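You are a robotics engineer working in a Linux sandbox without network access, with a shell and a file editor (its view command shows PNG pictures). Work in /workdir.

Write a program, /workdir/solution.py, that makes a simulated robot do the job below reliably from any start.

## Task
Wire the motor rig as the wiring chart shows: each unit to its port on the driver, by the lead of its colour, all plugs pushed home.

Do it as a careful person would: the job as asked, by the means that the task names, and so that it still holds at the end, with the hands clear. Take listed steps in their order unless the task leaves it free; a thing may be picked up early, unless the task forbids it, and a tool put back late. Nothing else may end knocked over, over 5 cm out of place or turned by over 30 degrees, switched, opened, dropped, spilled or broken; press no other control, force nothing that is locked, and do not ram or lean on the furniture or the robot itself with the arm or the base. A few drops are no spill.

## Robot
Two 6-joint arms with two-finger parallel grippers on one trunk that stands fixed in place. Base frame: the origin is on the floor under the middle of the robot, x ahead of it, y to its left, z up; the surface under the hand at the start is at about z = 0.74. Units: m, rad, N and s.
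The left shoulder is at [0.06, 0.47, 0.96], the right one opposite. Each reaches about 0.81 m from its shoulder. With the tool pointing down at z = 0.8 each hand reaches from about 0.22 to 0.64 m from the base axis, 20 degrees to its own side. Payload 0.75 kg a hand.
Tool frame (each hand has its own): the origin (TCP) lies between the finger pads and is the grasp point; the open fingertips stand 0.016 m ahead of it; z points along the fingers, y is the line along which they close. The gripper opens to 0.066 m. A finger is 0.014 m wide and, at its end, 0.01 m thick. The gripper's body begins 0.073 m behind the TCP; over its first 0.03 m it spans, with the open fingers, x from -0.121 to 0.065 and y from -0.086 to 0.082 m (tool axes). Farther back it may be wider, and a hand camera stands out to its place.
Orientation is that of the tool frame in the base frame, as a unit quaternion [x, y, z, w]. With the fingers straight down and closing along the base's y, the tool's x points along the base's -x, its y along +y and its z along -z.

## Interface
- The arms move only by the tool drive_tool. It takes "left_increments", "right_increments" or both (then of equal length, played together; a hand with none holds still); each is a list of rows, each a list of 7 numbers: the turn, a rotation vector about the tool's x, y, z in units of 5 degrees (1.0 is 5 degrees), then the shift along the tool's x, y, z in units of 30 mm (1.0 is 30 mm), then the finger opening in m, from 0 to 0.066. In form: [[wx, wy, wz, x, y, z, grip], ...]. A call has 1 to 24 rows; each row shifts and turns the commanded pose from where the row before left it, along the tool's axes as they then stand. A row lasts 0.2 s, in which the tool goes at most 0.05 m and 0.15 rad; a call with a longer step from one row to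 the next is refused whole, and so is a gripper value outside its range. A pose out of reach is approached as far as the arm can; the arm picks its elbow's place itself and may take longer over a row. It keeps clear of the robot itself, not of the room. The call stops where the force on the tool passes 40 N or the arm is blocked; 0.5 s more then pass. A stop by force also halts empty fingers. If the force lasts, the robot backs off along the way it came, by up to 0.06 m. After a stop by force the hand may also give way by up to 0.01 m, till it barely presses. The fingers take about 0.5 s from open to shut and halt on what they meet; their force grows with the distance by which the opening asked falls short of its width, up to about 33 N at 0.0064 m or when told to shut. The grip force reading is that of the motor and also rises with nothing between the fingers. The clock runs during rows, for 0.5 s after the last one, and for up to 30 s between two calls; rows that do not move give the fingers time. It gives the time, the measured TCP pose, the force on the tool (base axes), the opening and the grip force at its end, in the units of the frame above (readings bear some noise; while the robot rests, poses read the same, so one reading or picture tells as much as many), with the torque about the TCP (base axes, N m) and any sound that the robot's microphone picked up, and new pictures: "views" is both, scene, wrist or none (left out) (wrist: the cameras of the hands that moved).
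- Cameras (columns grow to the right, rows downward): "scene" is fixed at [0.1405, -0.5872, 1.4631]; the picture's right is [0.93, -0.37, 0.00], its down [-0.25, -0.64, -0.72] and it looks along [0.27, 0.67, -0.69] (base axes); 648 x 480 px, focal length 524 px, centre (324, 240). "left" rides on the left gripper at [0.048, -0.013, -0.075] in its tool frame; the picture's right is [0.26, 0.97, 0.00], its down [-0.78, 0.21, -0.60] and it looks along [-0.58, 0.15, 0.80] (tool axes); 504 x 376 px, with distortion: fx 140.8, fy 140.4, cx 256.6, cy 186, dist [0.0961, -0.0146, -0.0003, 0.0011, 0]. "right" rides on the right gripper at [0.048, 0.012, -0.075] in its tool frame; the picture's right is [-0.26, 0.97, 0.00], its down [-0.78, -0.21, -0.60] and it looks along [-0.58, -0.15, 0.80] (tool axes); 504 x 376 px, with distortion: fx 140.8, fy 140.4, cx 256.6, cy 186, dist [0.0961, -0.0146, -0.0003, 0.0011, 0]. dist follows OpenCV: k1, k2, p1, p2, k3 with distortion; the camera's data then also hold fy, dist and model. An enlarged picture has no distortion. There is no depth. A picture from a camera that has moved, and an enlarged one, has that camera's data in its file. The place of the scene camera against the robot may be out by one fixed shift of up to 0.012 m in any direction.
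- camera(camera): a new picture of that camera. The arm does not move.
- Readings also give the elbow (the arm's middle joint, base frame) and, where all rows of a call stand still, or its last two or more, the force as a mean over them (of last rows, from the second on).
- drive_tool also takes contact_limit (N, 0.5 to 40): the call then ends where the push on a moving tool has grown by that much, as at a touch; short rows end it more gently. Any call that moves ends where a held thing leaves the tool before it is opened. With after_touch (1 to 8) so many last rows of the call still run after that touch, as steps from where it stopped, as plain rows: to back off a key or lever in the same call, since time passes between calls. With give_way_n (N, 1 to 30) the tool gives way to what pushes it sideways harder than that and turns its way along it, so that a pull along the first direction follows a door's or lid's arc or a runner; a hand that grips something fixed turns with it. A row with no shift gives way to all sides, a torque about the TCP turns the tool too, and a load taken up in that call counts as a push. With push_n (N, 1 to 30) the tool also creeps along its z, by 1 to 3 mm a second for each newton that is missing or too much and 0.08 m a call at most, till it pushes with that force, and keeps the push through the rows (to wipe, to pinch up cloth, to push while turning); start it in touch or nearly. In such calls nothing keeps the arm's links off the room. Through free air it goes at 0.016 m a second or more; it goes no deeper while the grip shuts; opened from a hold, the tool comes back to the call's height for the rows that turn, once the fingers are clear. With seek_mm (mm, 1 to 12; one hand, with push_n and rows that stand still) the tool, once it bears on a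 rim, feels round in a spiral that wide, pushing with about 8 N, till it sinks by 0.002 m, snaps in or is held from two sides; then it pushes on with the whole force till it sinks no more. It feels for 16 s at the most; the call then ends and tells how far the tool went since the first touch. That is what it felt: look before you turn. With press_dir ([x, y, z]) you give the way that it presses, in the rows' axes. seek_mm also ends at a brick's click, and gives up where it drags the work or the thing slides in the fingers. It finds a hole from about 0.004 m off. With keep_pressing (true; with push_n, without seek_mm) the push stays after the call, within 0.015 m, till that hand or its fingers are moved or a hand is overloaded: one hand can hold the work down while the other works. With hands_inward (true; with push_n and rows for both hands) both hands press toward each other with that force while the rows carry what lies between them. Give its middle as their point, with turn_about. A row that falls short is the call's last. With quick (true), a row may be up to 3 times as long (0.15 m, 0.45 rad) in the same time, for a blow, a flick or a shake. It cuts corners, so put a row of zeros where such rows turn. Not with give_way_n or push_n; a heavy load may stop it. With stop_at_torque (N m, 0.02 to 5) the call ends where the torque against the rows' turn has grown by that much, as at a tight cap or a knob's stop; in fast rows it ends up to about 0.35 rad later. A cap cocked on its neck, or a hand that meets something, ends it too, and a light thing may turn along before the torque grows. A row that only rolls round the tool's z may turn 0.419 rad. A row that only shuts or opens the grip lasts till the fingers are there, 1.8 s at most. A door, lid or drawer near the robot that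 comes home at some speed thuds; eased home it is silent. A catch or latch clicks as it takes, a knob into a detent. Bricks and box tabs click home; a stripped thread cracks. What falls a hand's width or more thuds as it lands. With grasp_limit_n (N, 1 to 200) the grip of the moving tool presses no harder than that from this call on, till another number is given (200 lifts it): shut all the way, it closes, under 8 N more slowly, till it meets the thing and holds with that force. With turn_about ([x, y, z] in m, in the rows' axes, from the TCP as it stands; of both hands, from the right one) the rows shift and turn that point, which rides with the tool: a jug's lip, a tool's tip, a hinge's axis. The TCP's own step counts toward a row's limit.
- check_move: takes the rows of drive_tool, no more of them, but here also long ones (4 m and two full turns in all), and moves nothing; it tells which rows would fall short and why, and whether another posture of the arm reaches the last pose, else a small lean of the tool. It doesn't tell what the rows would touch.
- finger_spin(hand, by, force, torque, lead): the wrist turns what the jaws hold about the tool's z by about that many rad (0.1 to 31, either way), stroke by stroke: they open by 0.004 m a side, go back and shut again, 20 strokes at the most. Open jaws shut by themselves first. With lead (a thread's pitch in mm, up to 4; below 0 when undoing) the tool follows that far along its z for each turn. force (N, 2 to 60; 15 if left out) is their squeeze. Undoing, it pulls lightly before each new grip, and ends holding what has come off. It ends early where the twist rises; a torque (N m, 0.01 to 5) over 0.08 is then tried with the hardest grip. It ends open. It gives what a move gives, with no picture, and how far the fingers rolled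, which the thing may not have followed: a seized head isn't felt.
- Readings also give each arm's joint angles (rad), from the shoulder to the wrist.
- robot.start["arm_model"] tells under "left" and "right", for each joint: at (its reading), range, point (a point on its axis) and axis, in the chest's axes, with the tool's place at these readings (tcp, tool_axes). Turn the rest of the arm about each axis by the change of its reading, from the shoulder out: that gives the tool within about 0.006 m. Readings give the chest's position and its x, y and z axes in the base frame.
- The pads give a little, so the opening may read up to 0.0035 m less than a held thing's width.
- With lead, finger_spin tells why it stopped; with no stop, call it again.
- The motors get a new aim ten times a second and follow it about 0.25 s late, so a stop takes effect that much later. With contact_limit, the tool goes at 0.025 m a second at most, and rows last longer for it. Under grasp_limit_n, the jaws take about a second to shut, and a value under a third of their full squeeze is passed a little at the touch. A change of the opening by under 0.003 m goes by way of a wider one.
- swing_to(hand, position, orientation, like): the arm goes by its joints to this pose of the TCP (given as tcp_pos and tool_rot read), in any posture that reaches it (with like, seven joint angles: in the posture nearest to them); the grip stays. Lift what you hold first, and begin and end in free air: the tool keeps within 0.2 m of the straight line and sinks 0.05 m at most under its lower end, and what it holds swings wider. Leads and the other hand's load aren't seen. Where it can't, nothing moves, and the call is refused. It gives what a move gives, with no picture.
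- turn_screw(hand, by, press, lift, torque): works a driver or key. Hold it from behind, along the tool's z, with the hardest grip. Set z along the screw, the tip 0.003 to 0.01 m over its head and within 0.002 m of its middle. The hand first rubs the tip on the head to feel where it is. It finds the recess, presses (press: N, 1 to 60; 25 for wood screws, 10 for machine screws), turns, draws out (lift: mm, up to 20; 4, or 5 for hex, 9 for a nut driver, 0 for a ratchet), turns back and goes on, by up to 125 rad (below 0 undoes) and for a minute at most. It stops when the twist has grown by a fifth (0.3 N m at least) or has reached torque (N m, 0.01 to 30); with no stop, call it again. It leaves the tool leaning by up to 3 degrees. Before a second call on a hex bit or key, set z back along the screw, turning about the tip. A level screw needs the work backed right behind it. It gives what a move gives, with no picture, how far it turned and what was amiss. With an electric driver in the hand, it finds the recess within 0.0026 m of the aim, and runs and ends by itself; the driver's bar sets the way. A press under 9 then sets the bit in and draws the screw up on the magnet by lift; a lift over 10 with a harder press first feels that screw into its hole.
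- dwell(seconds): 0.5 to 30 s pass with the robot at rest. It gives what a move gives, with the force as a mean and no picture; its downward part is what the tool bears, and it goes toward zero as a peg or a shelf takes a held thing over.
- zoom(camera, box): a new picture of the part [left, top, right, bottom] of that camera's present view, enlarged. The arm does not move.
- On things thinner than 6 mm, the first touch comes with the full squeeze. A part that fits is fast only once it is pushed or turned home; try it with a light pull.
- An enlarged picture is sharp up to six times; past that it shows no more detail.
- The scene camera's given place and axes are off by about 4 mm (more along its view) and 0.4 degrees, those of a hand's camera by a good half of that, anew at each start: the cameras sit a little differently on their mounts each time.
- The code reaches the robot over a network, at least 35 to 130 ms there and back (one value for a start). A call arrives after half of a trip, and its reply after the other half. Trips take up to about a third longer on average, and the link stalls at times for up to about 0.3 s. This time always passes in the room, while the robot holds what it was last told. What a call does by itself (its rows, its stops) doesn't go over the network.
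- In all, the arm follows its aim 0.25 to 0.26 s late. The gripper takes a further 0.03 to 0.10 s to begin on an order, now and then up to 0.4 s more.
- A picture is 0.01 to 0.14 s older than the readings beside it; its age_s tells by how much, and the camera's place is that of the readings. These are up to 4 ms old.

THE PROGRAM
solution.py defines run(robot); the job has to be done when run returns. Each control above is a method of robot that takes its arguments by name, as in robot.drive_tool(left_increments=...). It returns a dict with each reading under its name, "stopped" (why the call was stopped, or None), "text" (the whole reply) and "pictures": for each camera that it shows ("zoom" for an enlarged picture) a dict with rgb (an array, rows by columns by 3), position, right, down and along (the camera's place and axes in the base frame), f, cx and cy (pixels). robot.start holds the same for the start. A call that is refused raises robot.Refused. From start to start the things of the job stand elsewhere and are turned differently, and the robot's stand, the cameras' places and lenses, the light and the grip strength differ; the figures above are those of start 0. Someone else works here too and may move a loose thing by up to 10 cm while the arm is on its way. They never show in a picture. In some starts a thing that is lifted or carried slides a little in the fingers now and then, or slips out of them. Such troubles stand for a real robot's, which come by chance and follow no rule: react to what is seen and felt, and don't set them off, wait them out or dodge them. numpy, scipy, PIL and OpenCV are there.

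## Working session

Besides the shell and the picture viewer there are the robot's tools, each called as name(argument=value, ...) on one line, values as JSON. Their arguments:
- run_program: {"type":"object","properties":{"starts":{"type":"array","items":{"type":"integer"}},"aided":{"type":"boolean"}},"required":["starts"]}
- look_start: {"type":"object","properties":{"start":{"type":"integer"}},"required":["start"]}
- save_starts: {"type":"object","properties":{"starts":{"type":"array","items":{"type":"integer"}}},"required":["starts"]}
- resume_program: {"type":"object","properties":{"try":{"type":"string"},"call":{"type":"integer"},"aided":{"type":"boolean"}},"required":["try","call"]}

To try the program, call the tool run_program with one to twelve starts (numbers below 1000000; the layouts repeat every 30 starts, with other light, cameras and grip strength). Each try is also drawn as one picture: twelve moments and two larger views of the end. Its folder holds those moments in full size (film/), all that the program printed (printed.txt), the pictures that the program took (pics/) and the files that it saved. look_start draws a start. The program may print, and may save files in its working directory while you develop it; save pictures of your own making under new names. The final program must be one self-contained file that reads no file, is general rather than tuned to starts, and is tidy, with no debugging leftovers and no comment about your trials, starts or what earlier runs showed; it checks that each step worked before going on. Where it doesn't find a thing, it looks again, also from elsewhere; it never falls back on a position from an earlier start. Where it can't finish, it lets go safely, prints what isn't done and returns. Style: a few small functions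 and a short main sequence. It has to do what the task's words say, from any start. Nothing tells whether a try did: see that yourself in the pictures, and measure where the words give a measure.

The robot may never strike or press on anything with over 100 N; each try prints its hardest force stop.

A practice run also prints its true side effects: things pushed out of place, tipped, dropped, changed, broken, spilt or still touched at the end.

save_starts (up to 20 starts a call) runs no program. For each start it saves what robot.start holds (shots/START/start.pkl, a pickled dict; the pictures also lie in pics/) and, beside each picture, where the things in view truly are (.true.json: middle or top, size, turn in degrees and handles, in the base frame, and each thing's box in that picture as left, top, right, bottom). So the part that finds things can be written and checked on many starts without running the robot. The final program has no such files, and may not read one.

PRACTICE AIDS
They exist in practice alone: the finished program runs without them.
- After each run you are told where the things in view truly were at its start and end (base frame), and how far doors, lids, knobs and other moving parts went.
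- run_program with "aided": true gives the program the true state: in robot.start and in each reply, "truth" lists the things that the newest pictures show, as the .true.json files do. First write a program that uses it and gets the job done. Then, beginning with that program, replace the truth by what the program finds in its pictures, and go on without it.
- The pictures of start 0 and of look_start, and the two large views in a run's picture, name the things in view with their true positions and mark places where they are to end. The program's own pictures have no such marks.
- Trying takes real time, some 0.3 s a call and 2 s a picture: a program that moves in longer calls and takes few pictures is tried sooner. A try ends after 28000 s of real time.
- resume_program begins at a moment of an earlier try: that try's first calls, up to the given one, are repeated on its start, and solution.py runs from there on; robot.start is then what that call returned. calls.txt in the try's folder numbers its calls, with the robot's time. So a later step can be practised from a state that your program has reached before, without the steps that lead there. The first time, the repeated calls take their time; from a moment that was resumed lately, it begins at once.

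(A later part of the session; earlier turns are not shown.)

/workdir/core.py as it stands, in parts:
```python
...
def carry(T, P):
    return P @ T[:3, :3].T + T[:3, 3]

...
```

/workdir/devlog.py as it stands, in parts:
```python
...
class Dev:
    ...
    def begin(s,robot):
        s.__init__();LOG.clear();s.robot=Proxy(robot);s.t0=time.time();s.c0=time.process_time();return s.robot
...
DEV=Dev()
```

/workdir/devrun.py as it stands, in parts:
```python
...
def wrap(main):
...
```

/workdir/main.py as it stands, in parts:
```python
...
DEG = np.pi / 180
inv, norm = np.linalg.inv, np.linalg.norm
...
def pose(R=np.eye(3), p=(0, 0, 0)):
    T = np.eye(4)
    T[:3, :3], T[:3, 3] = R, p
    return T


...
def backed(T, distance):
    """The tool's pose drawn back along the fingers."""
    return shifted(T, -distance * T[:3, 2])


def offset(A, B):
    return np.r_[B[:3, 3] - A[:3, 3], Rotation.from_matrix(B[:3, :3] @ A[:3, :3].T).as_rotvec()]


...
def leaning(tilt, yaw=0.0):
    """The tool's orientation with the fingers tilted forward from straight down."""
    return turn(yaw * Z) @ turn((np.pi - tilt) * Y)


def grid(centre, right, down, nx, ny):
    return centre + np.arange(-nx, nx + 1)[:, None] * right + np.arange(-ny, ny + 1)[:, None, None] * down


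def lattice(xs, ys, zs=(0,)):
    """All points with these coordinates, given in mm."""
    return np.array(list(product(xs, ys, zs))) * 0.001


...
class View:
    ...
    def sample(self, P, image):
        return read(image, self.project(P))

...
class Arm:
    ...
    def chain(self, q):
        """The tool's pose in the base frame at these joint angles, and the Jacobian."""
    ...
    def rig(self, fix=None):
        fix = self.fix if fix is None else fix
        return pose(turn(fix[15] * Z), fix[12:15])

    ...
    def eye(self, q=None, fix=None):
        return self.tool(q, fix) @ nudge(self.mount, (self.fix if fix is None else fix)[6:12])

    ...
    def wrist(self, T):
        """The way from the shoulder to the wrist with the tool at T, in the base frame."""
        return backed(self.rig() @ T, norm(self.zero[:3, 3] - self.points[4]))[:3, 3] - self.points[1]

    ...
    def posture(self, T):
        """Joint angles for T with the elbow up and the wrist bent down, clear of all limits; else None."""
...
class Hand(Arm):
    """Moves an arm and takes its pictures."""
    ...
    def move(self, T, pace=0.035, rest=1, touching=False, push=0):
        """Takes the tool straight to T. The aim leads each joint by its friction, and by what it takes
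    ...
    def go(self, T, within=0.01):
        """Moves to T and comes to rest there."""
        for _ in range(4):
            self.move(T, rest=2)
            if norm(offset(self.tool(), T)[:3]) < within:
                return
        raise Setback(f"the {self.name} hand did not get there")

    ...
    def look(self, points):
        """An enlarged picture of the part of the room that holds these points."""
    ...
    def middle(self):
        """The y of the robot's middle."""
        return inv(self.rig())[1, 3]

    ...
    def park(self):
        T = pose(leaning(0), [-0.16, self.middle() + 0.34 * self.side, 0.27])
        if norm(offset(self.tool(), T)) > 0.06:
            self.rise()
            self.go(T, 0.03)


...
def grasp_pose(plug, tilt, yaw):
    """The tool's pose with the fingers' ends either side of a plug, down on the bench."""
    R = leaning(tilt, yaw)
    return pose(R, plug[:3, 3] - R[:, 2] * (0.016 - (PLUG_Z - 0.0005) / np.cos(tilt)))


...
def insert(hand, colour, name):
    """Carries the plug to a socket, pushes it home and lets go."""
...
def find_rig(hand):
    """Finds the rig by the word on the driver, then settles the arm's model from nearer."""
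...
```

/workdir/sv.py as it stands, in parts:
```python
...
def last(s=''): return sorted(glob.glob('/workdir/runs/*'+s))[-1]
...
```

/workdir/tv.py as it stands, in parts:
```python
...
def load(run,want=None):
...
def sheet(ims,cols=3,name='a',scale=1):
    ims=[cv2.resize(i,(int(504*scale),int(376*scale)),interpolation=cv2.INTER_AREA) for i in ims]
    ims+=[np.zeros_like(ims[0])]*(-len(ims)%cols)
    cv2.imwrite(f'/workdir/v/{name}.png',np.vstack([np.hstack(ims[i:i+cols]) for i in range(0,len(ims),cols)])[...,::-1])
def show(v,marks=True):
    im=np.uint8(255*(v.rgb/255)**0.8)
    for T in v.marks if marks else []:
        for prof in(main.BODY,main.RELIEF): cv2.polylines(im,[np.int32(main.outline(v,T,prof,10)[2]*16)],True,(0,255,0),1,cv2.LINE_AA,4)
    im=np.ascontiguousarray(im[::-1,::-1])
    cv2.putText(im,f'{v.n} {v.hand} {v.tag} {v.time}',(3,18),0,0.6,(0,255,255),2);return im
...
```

View /workdir/runs/018_start10/film.png

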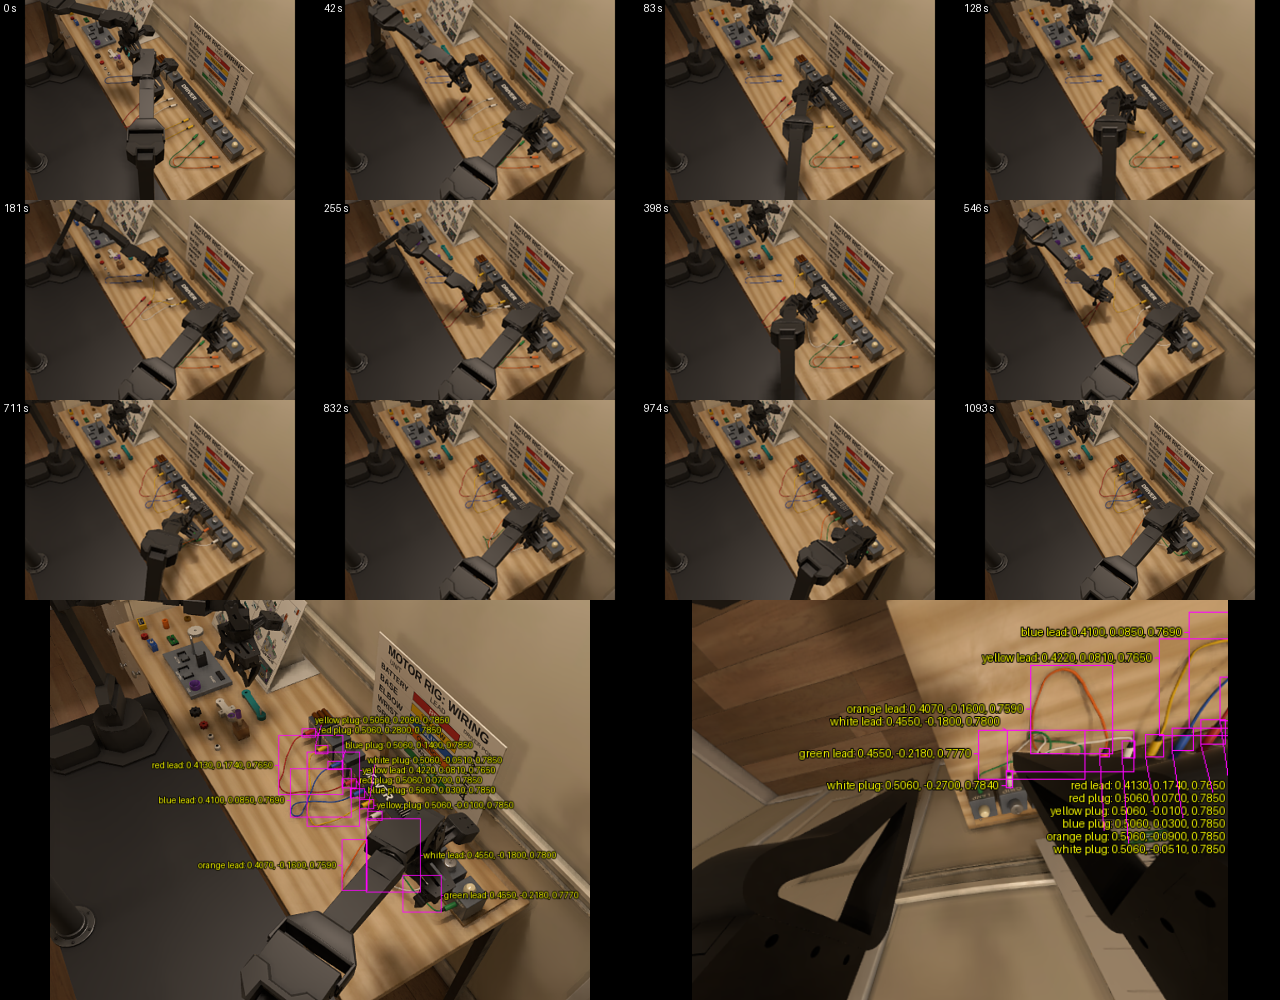

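```bash
cd /workdir && cat > t_ch0.py <<'E'
from main import *
import pickle,json
class R: pass
rigs={}
for s in range(30):
    r=R();r.start=pickle.load(open(f'shots/{s}/start.pkl','rb'))
    out=[]
    for name in('left','right'):
        h=Hand(r,name)
        for x in(0.47,0.52):
            for y in (-0.145,0.05):
                h.fix[12:14]=x,y
                out.append(''.join('.' if h.posture(pose(leaning(t*DEG),[-0.15,h.middle()+0.06*h.side,z])) is None else 'o' for t,z in((60,0.33),(60,0.3),(55,0.33),(70,0.3),(78,0.26))))
    if s<4: print(s,out)
E
python3 t_ch0.py
cat > probe.py <<'E'
import sys; sys.path.insert(0,'/workdir')
from main import *
import main,pickle
def rows_to(a,bs):
    out=[]
    for b in bs:
        st=offset(np.eye(4),inv(a)@b);a=b;out.append([*(st[3:]/(5*DEG)),*(st[:3]/0.03),0.021])
    return np.array(out).tolist()
def run(robot):
    raw=robot
    robot=DEV.begin(robot)
    hands=[Hand(robot,'left'),Hand(robot,'right')]
    for h in hands: h.park()
    for h in hands:
        find_rig(h)
        h.go(pose(leaning(60*DEG),[-0.15,h.middle()+0.06*h.side,0.33]),0.02)
        h.look(lattice([118],(-230,230),(100,400)))
        h.park()
    h=hands[0]
    if abs(h.fix[12]-0.4627)<0.004 and abs(h.fix[13]+0.039)<0.01:
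        res=[]
        for x,y,t,yaw in product((0.2,0.235,0.27,0.31),(0.0,0.1,0.2,0.3,0.4),(8,25),(-90,-60,-30,0,30,60,90)):
            T=inv(h.rig())@pose(leaning(t*DEG,yaw*DEG),[x,y,0.755]);q=h.posture(T)
            if q is None or h.posture(backed(T,0.085)) is None: continue
            r=raw.check_move(left_increments=rows_to(h.aim,[h.chain(h.posture(backed(T,0.085)))[0],h.chain(q)[0]]))
            res.append((x,y,t,yaw,q,r['text']))
        pickle.dump(res,open('reach.pkl','wb'))
        T=grasp_pose(pose(p=[-0.193,0.238,0.006]),25*DEG,-28*DEG)
        h.go(backed(T,0.062));h.move(backed(T,0.026),0.015)
        print({k:v for k,v in robot.last.items() if k in('text','stopped')},list(robot.last))
run=DEV.wrap(run)
E
cp probe.py solution.py
```

```text
0 ['ooo..', 'ooo..', 'ooo..', 'ooo..', 'ooo..', 'ooo..', 'ooo..', 'ooo..']
1 ['ooo..', 'ooo..', 'ooo..', 'ooo..', 'ooo..', 'ooo..', 'ooo..', 'ooo..']
2 ['ooo..', 'ooo..', 'ooo..', 'ooo..', 'ooo..', 'ooo..', 'ooo..', 'ooo..']
3 ['ooo..', 'ooo..', 'ooo..', 'ooo..', 'ooo..', 'ooo..', 'ooo..', 'ooo..']
```

run_program(starts=[9,12,2,13,21,26])

```text
start 9: the program ran to its end; ended at 69 s after 225 calls; force stops 0; side effects: none; picture: runs/019_start9/film.png
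truly, at the start (base frame, m): red lead middle [0.26, 0.168, 0.743]; red plug middle [0.371, 0.175, 0.746], turned -98.0 degrees; red plug middle [0.365, 0.132, 0.746], turned -98.0 degrees; yellow lead middle [0.299, -0.131, 0.745]; yellow plug middle [0.402, -0.089, 0.746], turned -87.0 degrees; yellow plug middle [0.404, -0.133, 0.746], turned -87.0 degrees; blue lead middle [0.192, 0.28, 0.742]; blue plug middle [0.299, 0.247, 0.746], turned -118.0 degrees; blue plug middle [0.278, 0.209, 0.746], turned -118.0 degrees; orange lead middle [0.234, -0.311, 0.743]; orange plug middle [0.331, -0.257, 0.746], turned -72.0 degrees; orange plug middle [0.345, -0.299, 0.746], turned -72.0 degrees; white lead middle [0.279, -0.063, 0.743]; white plug middle [0.351, 0.021, 0.746], turned -52.0 degrees; white plug middle [0.378, -0.014, 0.746], turned -52.0 degrees; green lead middle [0.251, -0.221, 0.743]
truly, at the end (base frame, m): red lead middle [0.26, 0.168, 0.743]; red plug middle [0.371, 0.175, 0.746], turned -98.0 degrees; red plug middle [0.365, 0.132, 0.746], turned -98.0 degrees; yellow lead middle [0.299, -0.131, 0.745]; yellow plug middle [0.402, -0.089, 0.746], turned -87.0 degrees; yellow plug middle [0.404, -0.133, 0.746], turned -87.0 degrees; blue lead middle [0.192, 0.28, 0.742]; blue plug middle [0.299, 0.247, 0.746], turned -118.0 degrees; blue plug middle [0.278, 0.209, 0.746], turned -118.0 degrees; orange lead middle [0.234, -0.311, 0.743]; orange plug middle [0.331, -0.257, 0.746], turned -72.0 degrees; orange plug middle [0.345, -0.299, 0.746], turned -72.0 degrees; white lead middle [0.279, -0.063, 0.743]; white plug middle [0.351, 0.021, 0.746], turned -52.0 degrees; white plug middle [0.378, -0.014, 0.746], turned -52.0 degrees; green lead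 middle [0.251, -0.221, 0.743]
{'stopped': None, 'text': "time_s: 68.7\nleft_tcp_pos: [0.251, 0.2094, 0.7954]\nleft_tool_rot: [0.248, 0.943, -0.055, 0.215]\nleft_ft_force: [-2.8, 2.8, 2.8]\nleft_moment: [0.1, -0.08, 0.13]\nleft_opening: 0.0658\nleft_grasp_force: 0.1\nleft_joint angles: [1.086, 0.185, 0.0, 2.494, -1.253, 0.251, 1.766]\nleft_elbow: [0.1126, 0.3704, 1.2422]\nleft hand out of reach, approached as far as the arm can: row 3 (row 3: the arm would meet the robot's body; short by 0.009 m and 0.0 rad)\nright_tcp_pos: [0.3108, -0.3473, 1.014]\nright_tool_rot: [-0.007, 1.0, -0.023, 0.018]\nright_ft_force: [1.0, 0.5, -0.3]\nright_moment: [-0.04, -0.01, -0.03]\nright_opening: 0.066\nright_grasp_force: 0.0\nright_joint angles: [0.496, -0.258, 0.0, 2.002, -0.058, 1.386, 0.49]\nright_elbow: [0.0423, -0.4781, 1.2679]\nleft joints allow a turn about the tool's z of: [0.0, -0.873]\nchest position: [-0.0, -0.0001, 0.9599]\nchest axes: [[1.0, 0.0, 0.0], [0.0, 1.0, 0.0], [0.0, 0.0, 1.0]]"} ['stopped', 'text', 'time_s', 'left_tcp_pos', 'left_tool_rot', 'left_ft_force', 'left_moment', 'left_opening', 'left_grasp_force', 'left_joint angles', 'left_elbow', 'left hand out of reach, approached as far as the arm can', 'right_tcp_pos', 'right_tool_rot', 'right_ft_force', 'right_moment', 'right_opening', 'right_grasp_force', 'right_joint angles', 'right_elbow', "left joints allow a turn about the tool's z of", 'chest position', 'chest axes', 'pictures']
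real 86 setbacks 0

start 12: the program ran to its end; ended at 42 s after 24 calls; force stops 0; side effects: none; picture: runs/019_start12/film.png
truly, at the start (base frame, m): red lead middle [0.293, 0.152, 0.743]; red plug middle [0.403, 0.138, 0.746], turned -109.0 degrees; red plug middle [0.389, 0.096, 0.746], turned -109.0 degrees; yellow lead middle [0.306, -0.145, 0.743]; yellow plug middle [0.406, -0.097, 0.746], turned -76.0 degrees; yellow plug middle [0.417, -0.14, 0.746], turned -76.0 degrees; blue lead middle [0.364, 0.181, 0.743]; blue plug middle [0.463, 0.189, 0.746], turned -76.0 degrees; blue plug middle [0.473, 0.146, 0.746], turned -76.0 degrees; orange lead middle [0.254, -0.237, 0.744]; orange plug middle [0.361, -0.2, 0.746], turned -82.0 degrees; orange plug middle [0.363, -0.245, 0.746], turned -83.0 degrees; white lead middle [0.348, 0.076, 0.743]; white plug middle [0.459, 0.068, 0.746], turned -109.0 degrees; white plug middle [0.445, 0.027, 0.746], turned -109.0 degrees; green lead middle [0.324, -0.239, 0.744]
truly, at the end (base frame, m): red lead middle [0.293, 0.152, 0.743]; red plug middle [0.403, 0.138, 0.746], turned -109.0 degrees; red plug middle [0.389, 0.096, 0.746], turned -109.0 degrees; yellow lead middle [0.306, -0.145, 0.743]; yellow plug middle [0.406, -0.097, 0.746], turned -76.0 degrees; yellow plug middle [0.417, -0.14, 0.746], turned -76.0 degrees; blue lead middle [0.364, 0.181, 0.743]; blue plug middle [0.463, 0.189, 0.746], turned -76.0 degrees; blue plug middle [0.473, 0.146, 0.746], turned -76.0 degrees; orange lead middle [0.254, -0.237, 0.744]; orange plug middle [0.361, -0.2, 0.746], turned -82.0 degrees; orange plug middle [0.363, -0.245, 0.746], turned -83.0 degrees; white lead middle [0.348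, 0.076, 0.743]; white plug middle [0.459, 0.068, 0.746], turned -109.0 degrees; white plug middle [0.445, 0.027, 0.746], turned -109.0 degrees; green lead middle [0.324, -0.239, 0.744]
real 50 setbacks 0

start 2: the program ran to its end; ended at 43 s after 24 calls; force stops 0; side effects: none; picture: runs/019_start2/film.png
truly, at the start (base frame, m): red lead middle [0.353, 0.165, 0.744]; red plug middle [0.466, 0.171, 0.746], turned 95.0 degrees; red plug middle [0.452, 0.145, 0.746], turned 72.0 degrees; yellow lead middle [0.347, -0.078, 0.743]; yellow plug middle [0.437, -0.014, 0.746], turned -66.0 degrees; yellow plug middle [0.455, -0.054, 0.746], turned -66.0 degrees; blue lead middle [0.328, 0.304, 0.743]; blue plug middle [0.421, 0.365, 0.746], turned -68.0 degrees; blue plug middle [0.437, 0.325, 0.746], turned -68.0 degrees; orange lead middle [0.363, -0.278, 0.743]; orange plug middle [0.472, -0.258, 0.746], turned -91.0 degrees; orange plug middle [0.472, -0.302, 0.746], turned -91.0 degrees; white lead middle [0.321, 0.145, 0.744]; white plug middle [0.419, 0.098, 0.746], turned -128.0 degrees; white plug middle [0.394, 0.061, 0.746], turned -128.0 degrees; green lead middle [0.323, -0.193, 0.743]
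truly, at the end (base frame, m): red lead middle [0.353, 0.165, 0.744]; red plug middle [0.466, 0.171, 0.746], turned 95.0 degrees; red plug middle [0.452, 0.145, 0.746], turned 72.0 degrees; yellow lead middle [0.347, -0.078, 0.743]; yellow plug middle [0.437, -0.014, 0.746], turned -66.0 degrees; yellow plug middle [0.455, -0.054, 0.746], turned -66.0 degrees; blue lead middle [0.328, 0.304, 0.743]; blue plug middle [0.421, 0.365, 0.746], turned -68.0 degrees; blue plug middle [0.437, 0.325, 0.746], turned -68.0 degrees; orange lead middle [0.363, -0.278, 0.743]; orange plug middle [0.472, -0.258, 0.746], turned -91.0 degrees; orange plug middle [0.472, -0.302, 0.746], turned -91.0 degrees; white lead middle [0.321, 0.145, 0.744]; white plug middle [0.419, 0.098, 0.746], turned -128.0 degrees; white plug middle [0.394, 0.061, 0.746], turned -128.0 degrees; green lead middle [0.323, -0.193, 0.743]
real 44 setbacks 0

start 13: the program ran to its end; ended at 43 s after 24 calls; force stops 0; side effects: none; picture: runs/019_start13/film.png
truly, at the start (base frame, m): red lead middle [0.35, 0.077, 0.743]; red plug middle [0.433, 0.151, 0.746], turned -60.0 degrees; red plug middle [0.455, 0.113, 0.746], turned -60.0 degrees; yellow lead middle [0.369, -0.035, 0.748]; yellow plug middle [0.464, -0.088, 0.746], turned -127.0 degrees; yellow plug middle [0.437, -0.123, 0.746], turned -127.0 degrees; blue lead middle [0.354, 0.24, 0.743]; blue plug middle [0.457, 0.281, 0.746], turned -80.0 degrees; blue plug middle [0.465, 0.238, 0.746], turned -80.0 degrees; orange lead middle [0.313, -0.311, 0.743]; orange plug middle [0.422, -0.328, 0.746], turned -110.0 degrees; orange plug middle [0.407, -0.369, 0.746], turned -110.0 degrees; white lead middle [0.275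, -0.055, 0.743]; white plug middle [0.369, 0.005, 0.746], turned -69.0 degrees; white plug middle [0.384, -0.036, 0.746], turned -69.0 degrees; green lead middle [0.352, -0.149, 0.743]
truly, at the end (base frame, m): red lead middle [0.35, 0.077, 0.743]; red plug middle [0.433, 0.151, 0.746], turned -60.0 degrees; red plug middle [0.455, 0.113, 0.746], turned -60.0 degrees; yellow lead middle [0.369, -0.035, 0.748]; yellow plug middle [0.464, -0.088, 0.746], turned -127.0 degrees; yellow plug middle [0.437, -0.123, 0.746], turned -127.0 degrees; blue lead middle [0.354, 0.24, 0.743]; blue plug middle [0.457, 0.281, 0.746], turned -80.0 degrees; blue plug middle [0.465, 0.238, 0.746], turned -80.0 degrees; orange lead middle [0.313, -0.311, 0.743]; orange plug middle [0.422, -0.328, 0.746], turned -110.0 degrees; orange plug middle [0.407, -0.369, 0.746], turned -110.0 degrees; white lead middle [0.275, -0.055, 0.743]; white plug middle [0.369, 0.005, 0.746], turned -69.0 degrees; white plug middle [0.384, -0.036, 0.746], turned -69.0 degrees; green lead middle [0.352, -0.149, 0.743]
real 49 setbacks 0

start 21: the program ran to its end; ended at 42 s after 24 calls; force stops 0; side effects: none; picture: runs/019_start21/film.png
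truly, at the start (base frame, m): red lead middle [0.26, 0.143, 0.745]; red plug middle [0.345, 0.213, 0.746], turned -66.0 degrees; red plug middle [0.367, 0.174, 0.746], turned -61.0 degrees; yellow lead middle [0.275, 0.027, 0.743]; yellow plug middle [0.384, 0.009, 0.746], turned -111.0 degrees; yellow plug middle [0.369, -0.033, 0.746], turned -111.0 degrees; blue lead middle [0.256, 0.261, 0.743]; blue plug middle [0.349, 0.322, 0.746], turned -68.0 degrees; blue plug middle [0.365, 0.281, 0.746], turned -68.0 degrees; orange lead middle [0.246, -0.286, 0.743]; orange plug middle [0.355, -0.264, 0.746], turned -90.0 degrees; orange plug middle [0.355, -0.308, 0.746], turned -90.0 degrees; white lead middle [0.237, 0.124, 0.743]; white plug middle [0.343, 0.094, 0.746], turned -117.0 degrees; white plug middle [0.324, 0.054, 0.746], turned -114.0 degrees; green lead middle [0.234, -0.124, 0.743]
truly, at the end (base frame, m): red lead middle [0.26, 0.143, 0.745]; red plug middle [0.345, 0.213, 0.746], turned -66.0 degrees; red plug middle [0.367, 0.174, 0.746], turned -61.0 degrees; yellow lead middle [0.275, 0.027, 0.743]; yellow plug middle [0.384, 0.009, 0.746], turned -111.0 degrees; yellow plug middle [0.369, -0.033, 0.746], turned -111.0 degrees; blue lead middle [0.256, 0.261, 0.743]; blue plug middle [0.349, 0.322, 0.746], turned -68.0 degrees; blue plug middle [0.365, 0.281, 0.746], turned -68.0 degrees; orange lead middle [0.246, -0.286, 0.743]; orange plug middle [0.355, -0.264, 0.746], turned -90.0 degrees; orange plug middle [0.355, -0.308, 0.746], turned -90.0 degrees; white lead middle [0.237, 0.124, 0.743]; white plug middle [0.343, 0.094, 0.746], turned -117.0 degrees; white plug middle [0.324, 0.054, 0.746], turned -114.0 degrees; green lead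 middle [0.234, -0.124, 0.743]
real 44 setbacks 0

start 26: the program ran to its end; ended at 43 s after 24 calls; force stops 0; side effects: none; picture: runs/019_start26/film.png
truly, at the start (base frame, m): red lead middle [0.269, 0.196, 0.743]; red plug middle [0.377, 0.224, 0.746], turned -88.0 degrees; red plug middle [0.379, 0.18, 0.746], turned -88.0 degrees; yellow lead middle [0.247, -0.043, 0.743]; yellow plug middle [0.357, -0.033, 0.746], turned -96.0 degrees; yellow plug middle [0.353, -0.076, 0.746], turned -96.0 degrees; blue lead middle [0.192, 0.24, 0.742]; blue plug middle [0.277, 0.311, 0.746], turned -61.0 degrees; blue plug middle [0.298, 0.273, 0.746], turned -62.0 degrees; orange lead middle [0.272, -0.192, 0.743]; orange plug middle [0.379, -0.224, 0.746], turned -118.0 degrees; orange plug middle [0.358, -0.262, 0.746], turned -118.0 degrees; white lead middle [0.294, 0.048, 0.743]; white plug middle [0.371, 0.128, 0.746], turned -55.0 degrees; white plug middle [0.396, 0.091, 0.746], turned -55.0 degrees; green lead middle [0.27, -0.113, 0.743]
truly, at the end (base frame, m): red lead middle [0.269, 0.196, 0.743]; red plug middle [0.377, 0.224, 0.746], turned -88.0 degrees; red plug middle [0.379, 0.18, 0.746], turned -88.0 degrees; yellow lead middle [0.247, -0.043, 0.743]; yellow plug middle [0.357, -0.033, 0.746], turned -96.0 degrees; yellow plug middle [0.353, -0.076, 0.746], turned -96.0 degrees; blue lead middle [0.192, 0.24, 0.742]; blue plug middle [0.277, 0.311, 0.746], turned -61.0 degrees; blue plug middle [0.298, 0.273, 0.746], turned -62.0 degrees; orange lead middle [0.272, -0.192, 0.743]; orange plug middle [0.379, -0.224, 0.746], turned -118.0 degrees; orange plug middle [0.358, -0.262, 0.746], turned -118.0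 degrees; white lead middle [0.294, 0.048, 0.743]; white plug middle [0.371, 0.128, 0.746], turned -55.0 degrees; white plug middle [0.396, 0.091, 0.746], turned -55.0 degrees; green lead middle [0.27, -0.113, 0.743]
real 47 setbacks 0
```

```bash
cd /workdir && cat > t_re.py <<'E'
from main import *
import pickle,re,collections
res=pickle.load(open('runs/019_start9/reach.pkl','rb'))
class R: pass
r=R();r.start=pickle.load(open('shots/9/start.pkl','rb'));h=Hand(r,'left')
print(collections.Counter(re.sub(r'[-0-9.]+','#',t[5])[:150] for t in res))
h.fix[12:15]=0
rows=collections.defaultdict(str);D=[]
for x,y,t,yaw,q,txt in res:
    bad='short' in txt and 'body' in txt
    T=pose(leaning(t*DEG,yaw*DEG),[x,y,0.755]);w=h.wrist(T)+h.points[1]
    D.append((bad,x,y,t,yaw,w,q))
    rows[x,y,t]+=' %d%s'%(yaw,'X' if bad else '?' if 'short' in txt and 'no row' not in txt.lower() else '')
for k,v in rows.items():
    if 'X' in v: print(k,v)
for d in sorted(D,key=lambda d:d[5][0])[:60]:
    print(int(d[0]),d[1:5],d[5].round(3),d[6].round(2))
print(h.points.round(3))
E
python3 t_re.py | cut -c1-700; python3 - <<'E'
import sys;sys.path.insert(0,'/workdir')
from tv import *
ims=[]
for s in (9,12,2,13,21,26):
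    V=load(f'019_start{s}',lambda d:d['tag']=='run')
    ims+=[show(v) for v in V.values()][s%2:][:1]
sheet(ims,3)
E
```

```text
Counter({'every row is in reach': 99, "left hand would fall short: row # (row #: the arm would meet the robot's body; short by # m and # rad; no clear posture reaches the last pose from her": 56, "left hand would fall short: row #, # (row #: the arm would meet the robot's body; short by # m and # rad; no clear posture reaches the last pose from ": 38, "left hand would fall short: row # (row #: the arm would meet the robot's body; short by # m and # rad; another posture of the arm reaches the last pos": 6})
(0.2, 0.0, 8)  -90X -60X -30X 0X 30X 60X 90X
(0.2, 0.0, 25)  -60X -30X 30X 60X
(0.2, 0.1, 8)  -90X -60X -30X 0X 30X 60X 90X
(0.2, 0.1, 25)  -30X 0X 30X 60X 90X
(0.2, 0.2, 8)  -90X -60X -30X 0X 30X 60X 90X
(0.2, 0.2, 25)  0X 30X 60X 90X
(0.2, 0.3, 8)  0X 30X 60X 90X
(0.2, 0.3, 25)  30X 60X 90X
(0.2, 0.4, 25)  90X
(0.235, 0.0, 8)  -90X -60X -30X 0X 30X 60X 90X
(0.235, 0.0, 25)  -60X -30X 0X 30X 60X
(0.235, 0.1, 8)  -90X -60X -30X 0X 30X 60X 90X
(0.235, 0.1, 25)  -90X -30X 0X 30X 60X 90X
(0.235, 0.2, 8)  -90X -60X -30X 0X 30X 60X 90X
(0.235, 0.2, 25)  0X 30X 60X 90X
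(0.235, 0.3, 8)  -90X 0X 30X 60X 90X
(0.235, 0.3, 25)  30X 60X 90X
(0.235, 0.4, 8)  90X
(0.235, 0.4, 25)  90X
(0.27, 0.0, 25)  -60X -30X 0X 30
(0.27, 0.1, 25)  -90 -30X 0X 30 60X 90
(0.27, 0.2, 25)  -90 0X 30X 60X 90
(0.27, 0.3, 25)  30X 60X 90
(0.27, 0.4, 25)  -90 60X 90
1 (0.2, 0.1, 25, 0) [0.116 0.1   0.936] [ 1.42  0.55  2.01 -0.79  0.65  2.07]
1 (0.2, 0.2, 25, 0) [0.116 0.2   0.936] [ 1.37  0.38  2.39 -1.08  0.49  2.35]
1 (0.2, 0.0, 25, -30) [0.127 0.042 0.936] [ 1.42  0.66  1.75 -0.72  0.54  1.47]
1 (0.2, 0.0, 25, 30) [ 0.127 -0.042  0.936] [ 1.44  0.88  1.3  -0.48  1.17  2.21]
1 (0.2, 0.1, 25, -30) [0.127 0.142 0.936] [ 1.37  0.47  2.17 -1.08  0.37  1.83]
1 (0.2, 0.1, 25, 30) [0.127 0.058 0.936] [ 1.41  0.63  1.82 -0.56  0.92  2.33]
1 (0.2, 0.2, 25, 30) [0.127 0.158 0.936] [ 1.36  0.45  2.23 -0.7   0.71  2.47]
1 (0.2, 0.3, 25, 30) [0.127 0.258 0.936] [ 1.27  0.31  2.59 -0.97  0.53  2.69]
1 (0.235, 0.0, 25, 0) [0.151 0.    0.936] [ 1.38  0.77  1.52 -0.63  0.85  1.8 ]
1 (0.235, 0.1, 25, 0) [0.151 0.1   0.936] [ 1.33  0.56  1.98 -0.8   0.63  1.99]
1 (0.235, 0.2, 25, 0) [0.151 0.2   0.936] [ 1.25  0.4   2.36 -1.11  0.46  2.27]
1 (0.2, 0.0, 25, -60) [0.158 0.073 0.936] [ 1.33  0.61  1.86 -0.49  0.27  0.72]
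1 (0.2, 0.0, 25, 60) [ 0.158 -0.073  0.936] [ 1.4   1.    1.05 -0.32  1.44  2.56]
1 (0.2, 0.1, 25, 60) [0.158 0.027 0.936] [ 1.36  0.71  1.65 -0.37  1.13  2.62]
1 (0.2, 0.2, 25, 60) [0.158 0.127 0.936] [ 1.3   0.51  2.08 -0.44  0.89  2.68]
1 (0.2, 0.3, 25, 60) [0.158 0.227 0.936] [ 1.19  0.36  2.44 -0.59  0.68  2.75]
1 (0.235, 0.0, 25, -30) [0.162 0.042 0.936] [ 1.34  0.68  1.71 -0.69  0.52  1.37]
1 (0.235, 0.0, 25, 30) [ 0.162 -0.042  0.936] [ 1.38  0.89  1.26 -0.49  1.17  2.14]
1 (0.235, 0.1, 25, -30) [0.162 0.142 0.936] [ 1.27  0.49  2.13 -1.05  0.34  1.71]
1 (0.235, 0.1, 25, 30) [0.162 0.058 0.936] [ 1.33  0.65  1.79 -0.58  0.91  2.26]
1 (0.235, 0.2, 25, 30) [0.162 0.158 0.936] [ 1.26  0.46  2.19 -0.74  0.7   2.39]
1 (0.235, 0.3, 25, 30) [0.162 0.258 0.936] [ 1.13  0.33  2.54 -1.03  0.52  2.6 ]
1 (0.2, 0.0, 8, 0) [0.172 0.    0.953] [ 1.34  0.75  1.5  -0.22  0.87  1.48]
1 (0.2, 0.1, 8, 0) [0.172 0.1   0.953] [ 1.28  0.52  1.96 -0.27  0.62  1.49]
1 (0.2, 0.2, 8, 0) [0.172 0.2   0.953] [ 1.18  0.35  2.33 -0.36  0.42  1.49]
1 (0.2, 0.3, 8, 0) [0.172 0.3   0.953] [ 0.99  0.21  2.66 -0.57  0.22  1.52]
1 (0.2, 0.0, 8, -30) [0.176 0.014 0.953] [ 1.32  0.72  1.56 -0.19  0.77  0.93]
1 (0.2, 0.0, 8, 30) [ 0.176 -0.014  0.953] [ 1.34  0.79  1.42 -0.21  0.98  1.98]
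1 (0.2, 0.1, 8, -30) [0.176 0.114 0.953] [ 1.26  0.5   2.01 -0.23  0.53  0.92]
1 (0.2, 0.1, 8, 30) [0.176 0.086 0.953] [ 1.28  0.55  1.9  -0.25  0.73  1.99]
1 (0.2, 0.2, 8, -30) [0.176 0.214 0.953] [ 1.15  0.33  2.38 -0.29  0.33  0.88]
1 (0.2, 0.2, 8, 30) [0.176 0.186 0.953] [ 1.19  0.37  2.28 -0.32  0.52  1.98]
1 (0.2, 0.3, 8, 30) [0.176 0.286 0.953] [ 1.01  0.23  2.61 -0.48  0.32  1.98]
1 (0.27, 0.0, 25, 0) [0.186 0.    0.936] [ 1.31  0.79  1.47 -0.62  0.84  1.72]
1 (0.27, 0.1, 25, 0) [0.186 0.1   0.936] [ 1.25  0.58  1.94 -0.8   0.61  1.9 ]
1 (0.27, 0.2, 25, 0) [0.186 0.2   0.936] [ 1.14  0.42  2.31 -1.12  0.44  2.16]
1 (0.2, 0.0, 8, -60) [0.186 0.024 0.953] [ 1.3   0.7   1.6  -0.1   0.7   0.32]
1 (0.2, 0.0, 8, 60) [ 0.186 -0.024  0.953] [ 1.32  0.82  1.34 -0.16  1.07  2.46]
1 (0.2, 0.1, 8, -60) [0.186 0.124 0.953] [ 1.22  0.49  2.04 -0.1   0.48  0.25]
1 (0.2, 0.1, 8, 60) [0.186 0.076 0.953] [ 1.26  0.58  1.84 -0.19  0.81  2.44]
1 (0.2, 0.2, 8, -60) [0.186 0.224 0.953] [ 1.1   0.32  2.39 -0.07  0.28  0.11]
1 (0.2, 0.2, 8, 60) [0.186 0.176 0.953] [ 1.17  0.4   2.23 -0.24  0.6   2.41]
1 (0.2, 0.3, 8, 60) [0.186 0.276 0.953] [ 1.    0.25  2.56 -0.35  0.41  2.36]
1 (0.235, 0.0, 25, -60) [0.193 0.073 0.936] [ 1.25  0.63  1.81 -0.35  0.27  0.51]
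1 (0.235, 0.0, 25, 60) [ 0.193 -0.073  0.936] [ 1.33  1.03  0.99 -0.34  1.45  2.49]
1 (0.235, 0.1, 25, 60) [0.193 0.027 0.936] [ 1.28  0.73  1.6  -0.39  1.13  2.56]
1 (0.235, 0.2, 25, 60) [0.193 0.127 0.936] [ 1.2   0.53  2.03 -0.48  0.9   2.61]
1 (0.235, 0.3, 25, 60) [0.193 0.227 0.936] [ 1.07  0.38  2.39 -0.64  0.69  2.67]
1 (0.27, 0.0, 25, -30) [0.197 0.042 0.936] [ 1.26  0.7   1.67 -0.65  0.51  1.26]
0 (0.27, 0.0, 25, 30) [ 0.197 -0.042  0.936] [ 1.31  0.92  1.21 -0.5   1.17  2.08]
1 (0.27, 0.1, 25, -30) [0.197 0.142 0.936] [ 1.18  0.51  2.09 -0.99  0.31  1.56]
0 (0.27, 0.1, 25, 30) [0.197 0.058 0.936] [ 1.25  0.67  1.74 -0.6   0.9   2.19]
1 (0.27, 0.2, 25, 30) [0.197 0.158 0.936] [ 1.16  0.49  2.14 -0.76  0.69  2.31]
1 (0.27, 0.3, 25, 30) [0.197 0.258 0.936] [ 1.    0.35  2.48 -1.06  0.51  2.5 ]
1 (0.2, 0.0, 8, -90) [0.2   0.028 0.953] [ 1.27  0.7   1.6   0.02  0.71 -0.32]
1 (0.2, 0.0, 8, 90) [ 0.2   -0.028  0.953] [ 1.3   0.84  1.3  -0.09  1.13  2.92]
1 (0.2, 0.1, 8, -90) [0.2   0.128 0.953] [ 1.19  0.49  2.03  0.06  0.49 -0.45]
1 (0.2, 0.1, 8, 90) [0.2   0.072 0.953] [ 1.24  0.6   1.8  -0.11  0.87  2.88]
1 (0.2, 0.1, 25, 90) [0.2   0.016 0.936] [ 1.27  0.76  1.54 -0.18  1.26  2.94]
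1 (0.2, 0.2, 8, -90) [0.2   0.228 0.953] [ 1.05  0.33  2.38  0.17  0.31 -0.7 ]
[[0.06  0.47  0.912]
 [0.06  0.47  0.96 ]
 [0.144 0.365 1.235]
 [0.267 0.21  1.207]
 [0.329 0.133 1.194]
 [0.328 0.134 1.089]]
```

```bash
cd /workdir && cat >> t_re.py <<'E'
print('FIT')
bad=np.array([d[0] for d in D]);Ts=[pose(leaning(d[3]*DEG,d[4]*DEG),[d[1],d[2],0.755]) for d in D]
res=[]
for d,c,b in product(np.arange(0.05,0.3,0.02),np.arange(0,0.12,0.01),np.arange(0,0.35,0.02)):
    P=np.array([carry(T,np.array([c,0,-d])) for T in Ts])
    g=np.hypot(P[:,0],np.maximum(P[:,1]-b,0))
    th=g[bad].max();res.append((np.sum(~bad&(g<=th)),round(d,2),round(c,2),round(b,2),round(th,3)))
print(sorted(res)[:12])
for d,b in product((0.12,0.16,0.2),(0.2,0.26,0.32)):
    P=np.array([carry(T,np.array([0,0,-d])) for T in Ts]);g=np.hypot(P[:,0],np.maximum(P[:,1]-b,0));th=g[bad].max();print(d,b,round(th,3),np.sum(~bad&(g<=th)))
for k,v in rows.items():
    if k[0]>0.26: print(k,v)
E
python3 t_re.py | awk '/FIT/,0'
```

```text
FIT
[(np.int64(2), np.float64(0.05), np.float64(0.0), np.float64(0.34), np.float64(0.263)), (np.int64(2), np.float64(0.07), np.float64(0.0), np.float64(0.34), np.float64(0.258)), (np.int64(2), np.float64(0.09), np.float64(0.0), np.float64(0.32), np.float64(0.255)), (np.int64(2), np.float64(0.09), np.float64(0.0), np.float64(0.34), np.float64(0.252)), (np.int64(2), np.float64(0.09), np.float64(0.01), np.float64(0.34), np.float64(0.247)), (np.int64(2), np.float64(0.11), np.float64(0.0), np.float64(0.3), np.float64(0.254)), (np.int64(2), np.float64(0.11), np.float64(0.0), np.float64(0.32), np.float64(0.25)), (np.int64(2), np.float64(0.11), np.float64(0.0), np.float64(0.34), np.float64(0.248)), (np.int64(2), np.float64(0.11), np.float64(0.01), np.float64(0.32), np.float64(0.244)), (np.int64(2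), np.float64(0.11), np.float64(0.01), np.float64(0.34), np.float64(0.243)), (np.int64(2), np.float64(0.13), np.float64(0.0), np.float64(0.3), np.float64(0.249)), (np.int64(2), np.float64(0.13), np.float64(0.0), np.float64(0.32), np.float64(0.245))]
0.12 0.2 0.298 57
0.12 0.26 0.265 24
0.12 0.32 0.247 2
0.16 0.2 0.295 56
0.16 0.26 0.263 30
0.16 0.32 0.242 2
0.2 0.2 0.291 56
0.2 0.26 0.26 30
0.2 0.32 0.241 11
(0.27, 0.0, 8)  -90 -60 -30 0 30 60 90
(0.27, 0.0, 25)  -60X -30X 0X 30
(0.27, 0.1, 8)  -90 -60 -30 0 30 60 90
(0.27, 0.1, 25)  -90 -30X 0X 30 60X 90
(0.27, 0.2, 8)  -90 -60 -30 0 30 60 90
(0.27, 0.2, 25)  -90 0X 30X 60X 90
(0.27, 0.3, 8)  -90 -60 -30 0 30 60 90
(0.27, 0.3, 25)  30X 60X 90
(0.27, 0.4, 8)  -90 30 60 90
(0.27, 0.4, 25)  -90 60X 90
(0.31, 0.0, 8)  -90 -60 -30 0 30 60 90
(0.31, 0.0, 25)  -90 -60 -30 0 30
(0.31, 0.1, 8)  -90 -60 -30 0 30 60 90
(0.31, 0.1, 25)  -90 -30 0 30 60 90
(0.31, 0.2, 8)  -90 -60 -30 0 30 60 90
(0.31, 0.2, 25)  -90 0 30 60 90
(0.31, 0.3, 8)  -90 -60 -30 0 30 60 90
(0.31, 0.3, 25)  -90 30 60 90
(0.31, 0.4, 8)  -90 -60 -30 0 30 60 90
(0.31, 0.4, 25)  -90 60 90
```

View /workdir/v/a.png

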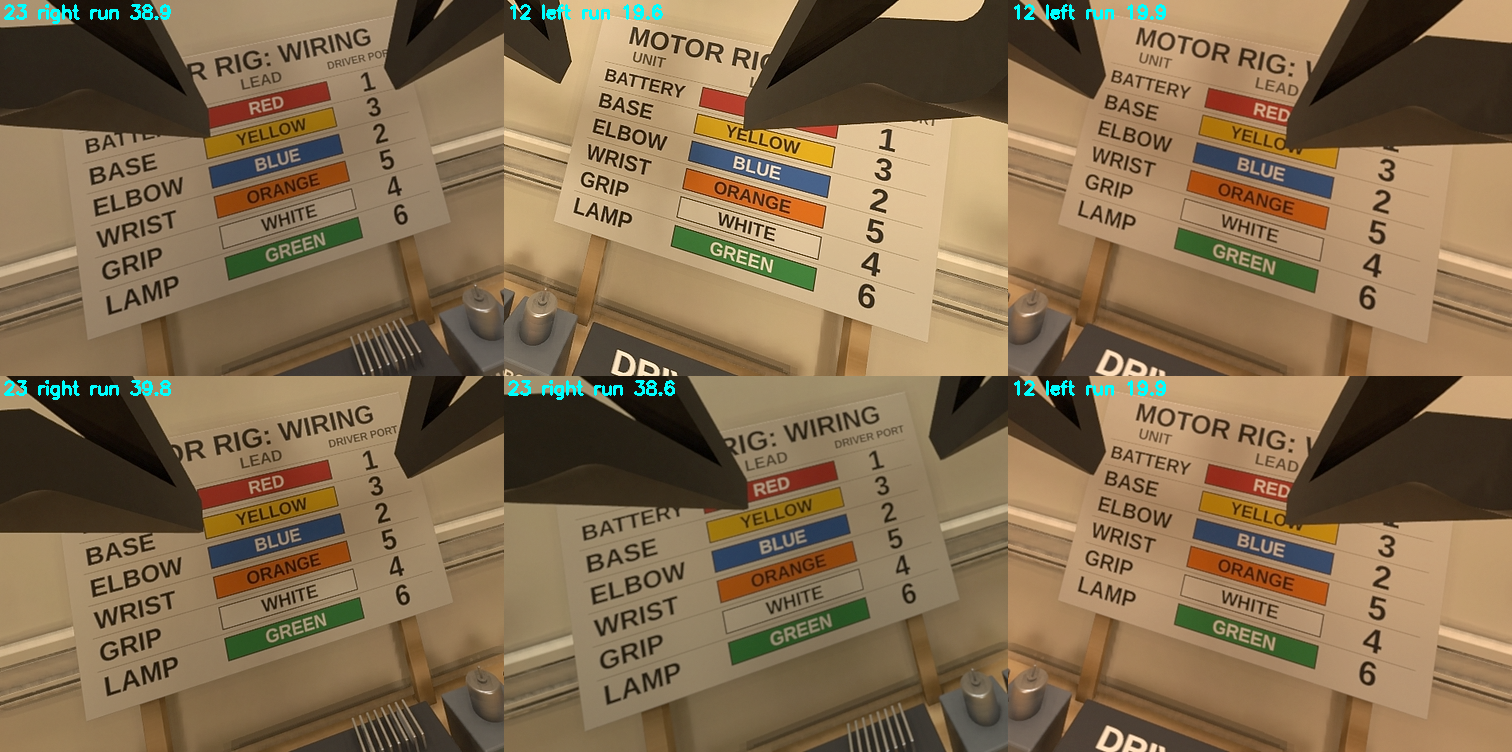

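```bash
cd /workdir && cat > t_ch1.py <<'E'
from tv import *
from main import *
ims=[]
for s in (12,13):
    V=load(f'019_start{s}',lambda d:d['tag']=='run')
    for v in V.values():
        P=grid(np.array([0.118,0,0.2226]),-0.0005*Y,-0.0005*Z,430,230)
        im=v.sample(P,v.rgb).copy()
        for r in range(6): cv2.line(im,(0,int(230+(r-2.5)*66.2)),(12,int(230+(r-2.5)*66.2)),(255,0,0),1)
        for y in range(-200,201,50): cv2.line(im,(430-2*y,450),(430-2*y,461),(255,0,0),1)
        ims.append(im)
cv2.imwrite('v/a.png',np.vstack([np.hstack(ims[:2]),np.hstack(ims[2:])])[...,::-1])
E
python3 t_ch1.py
```

```text
(no output)
```

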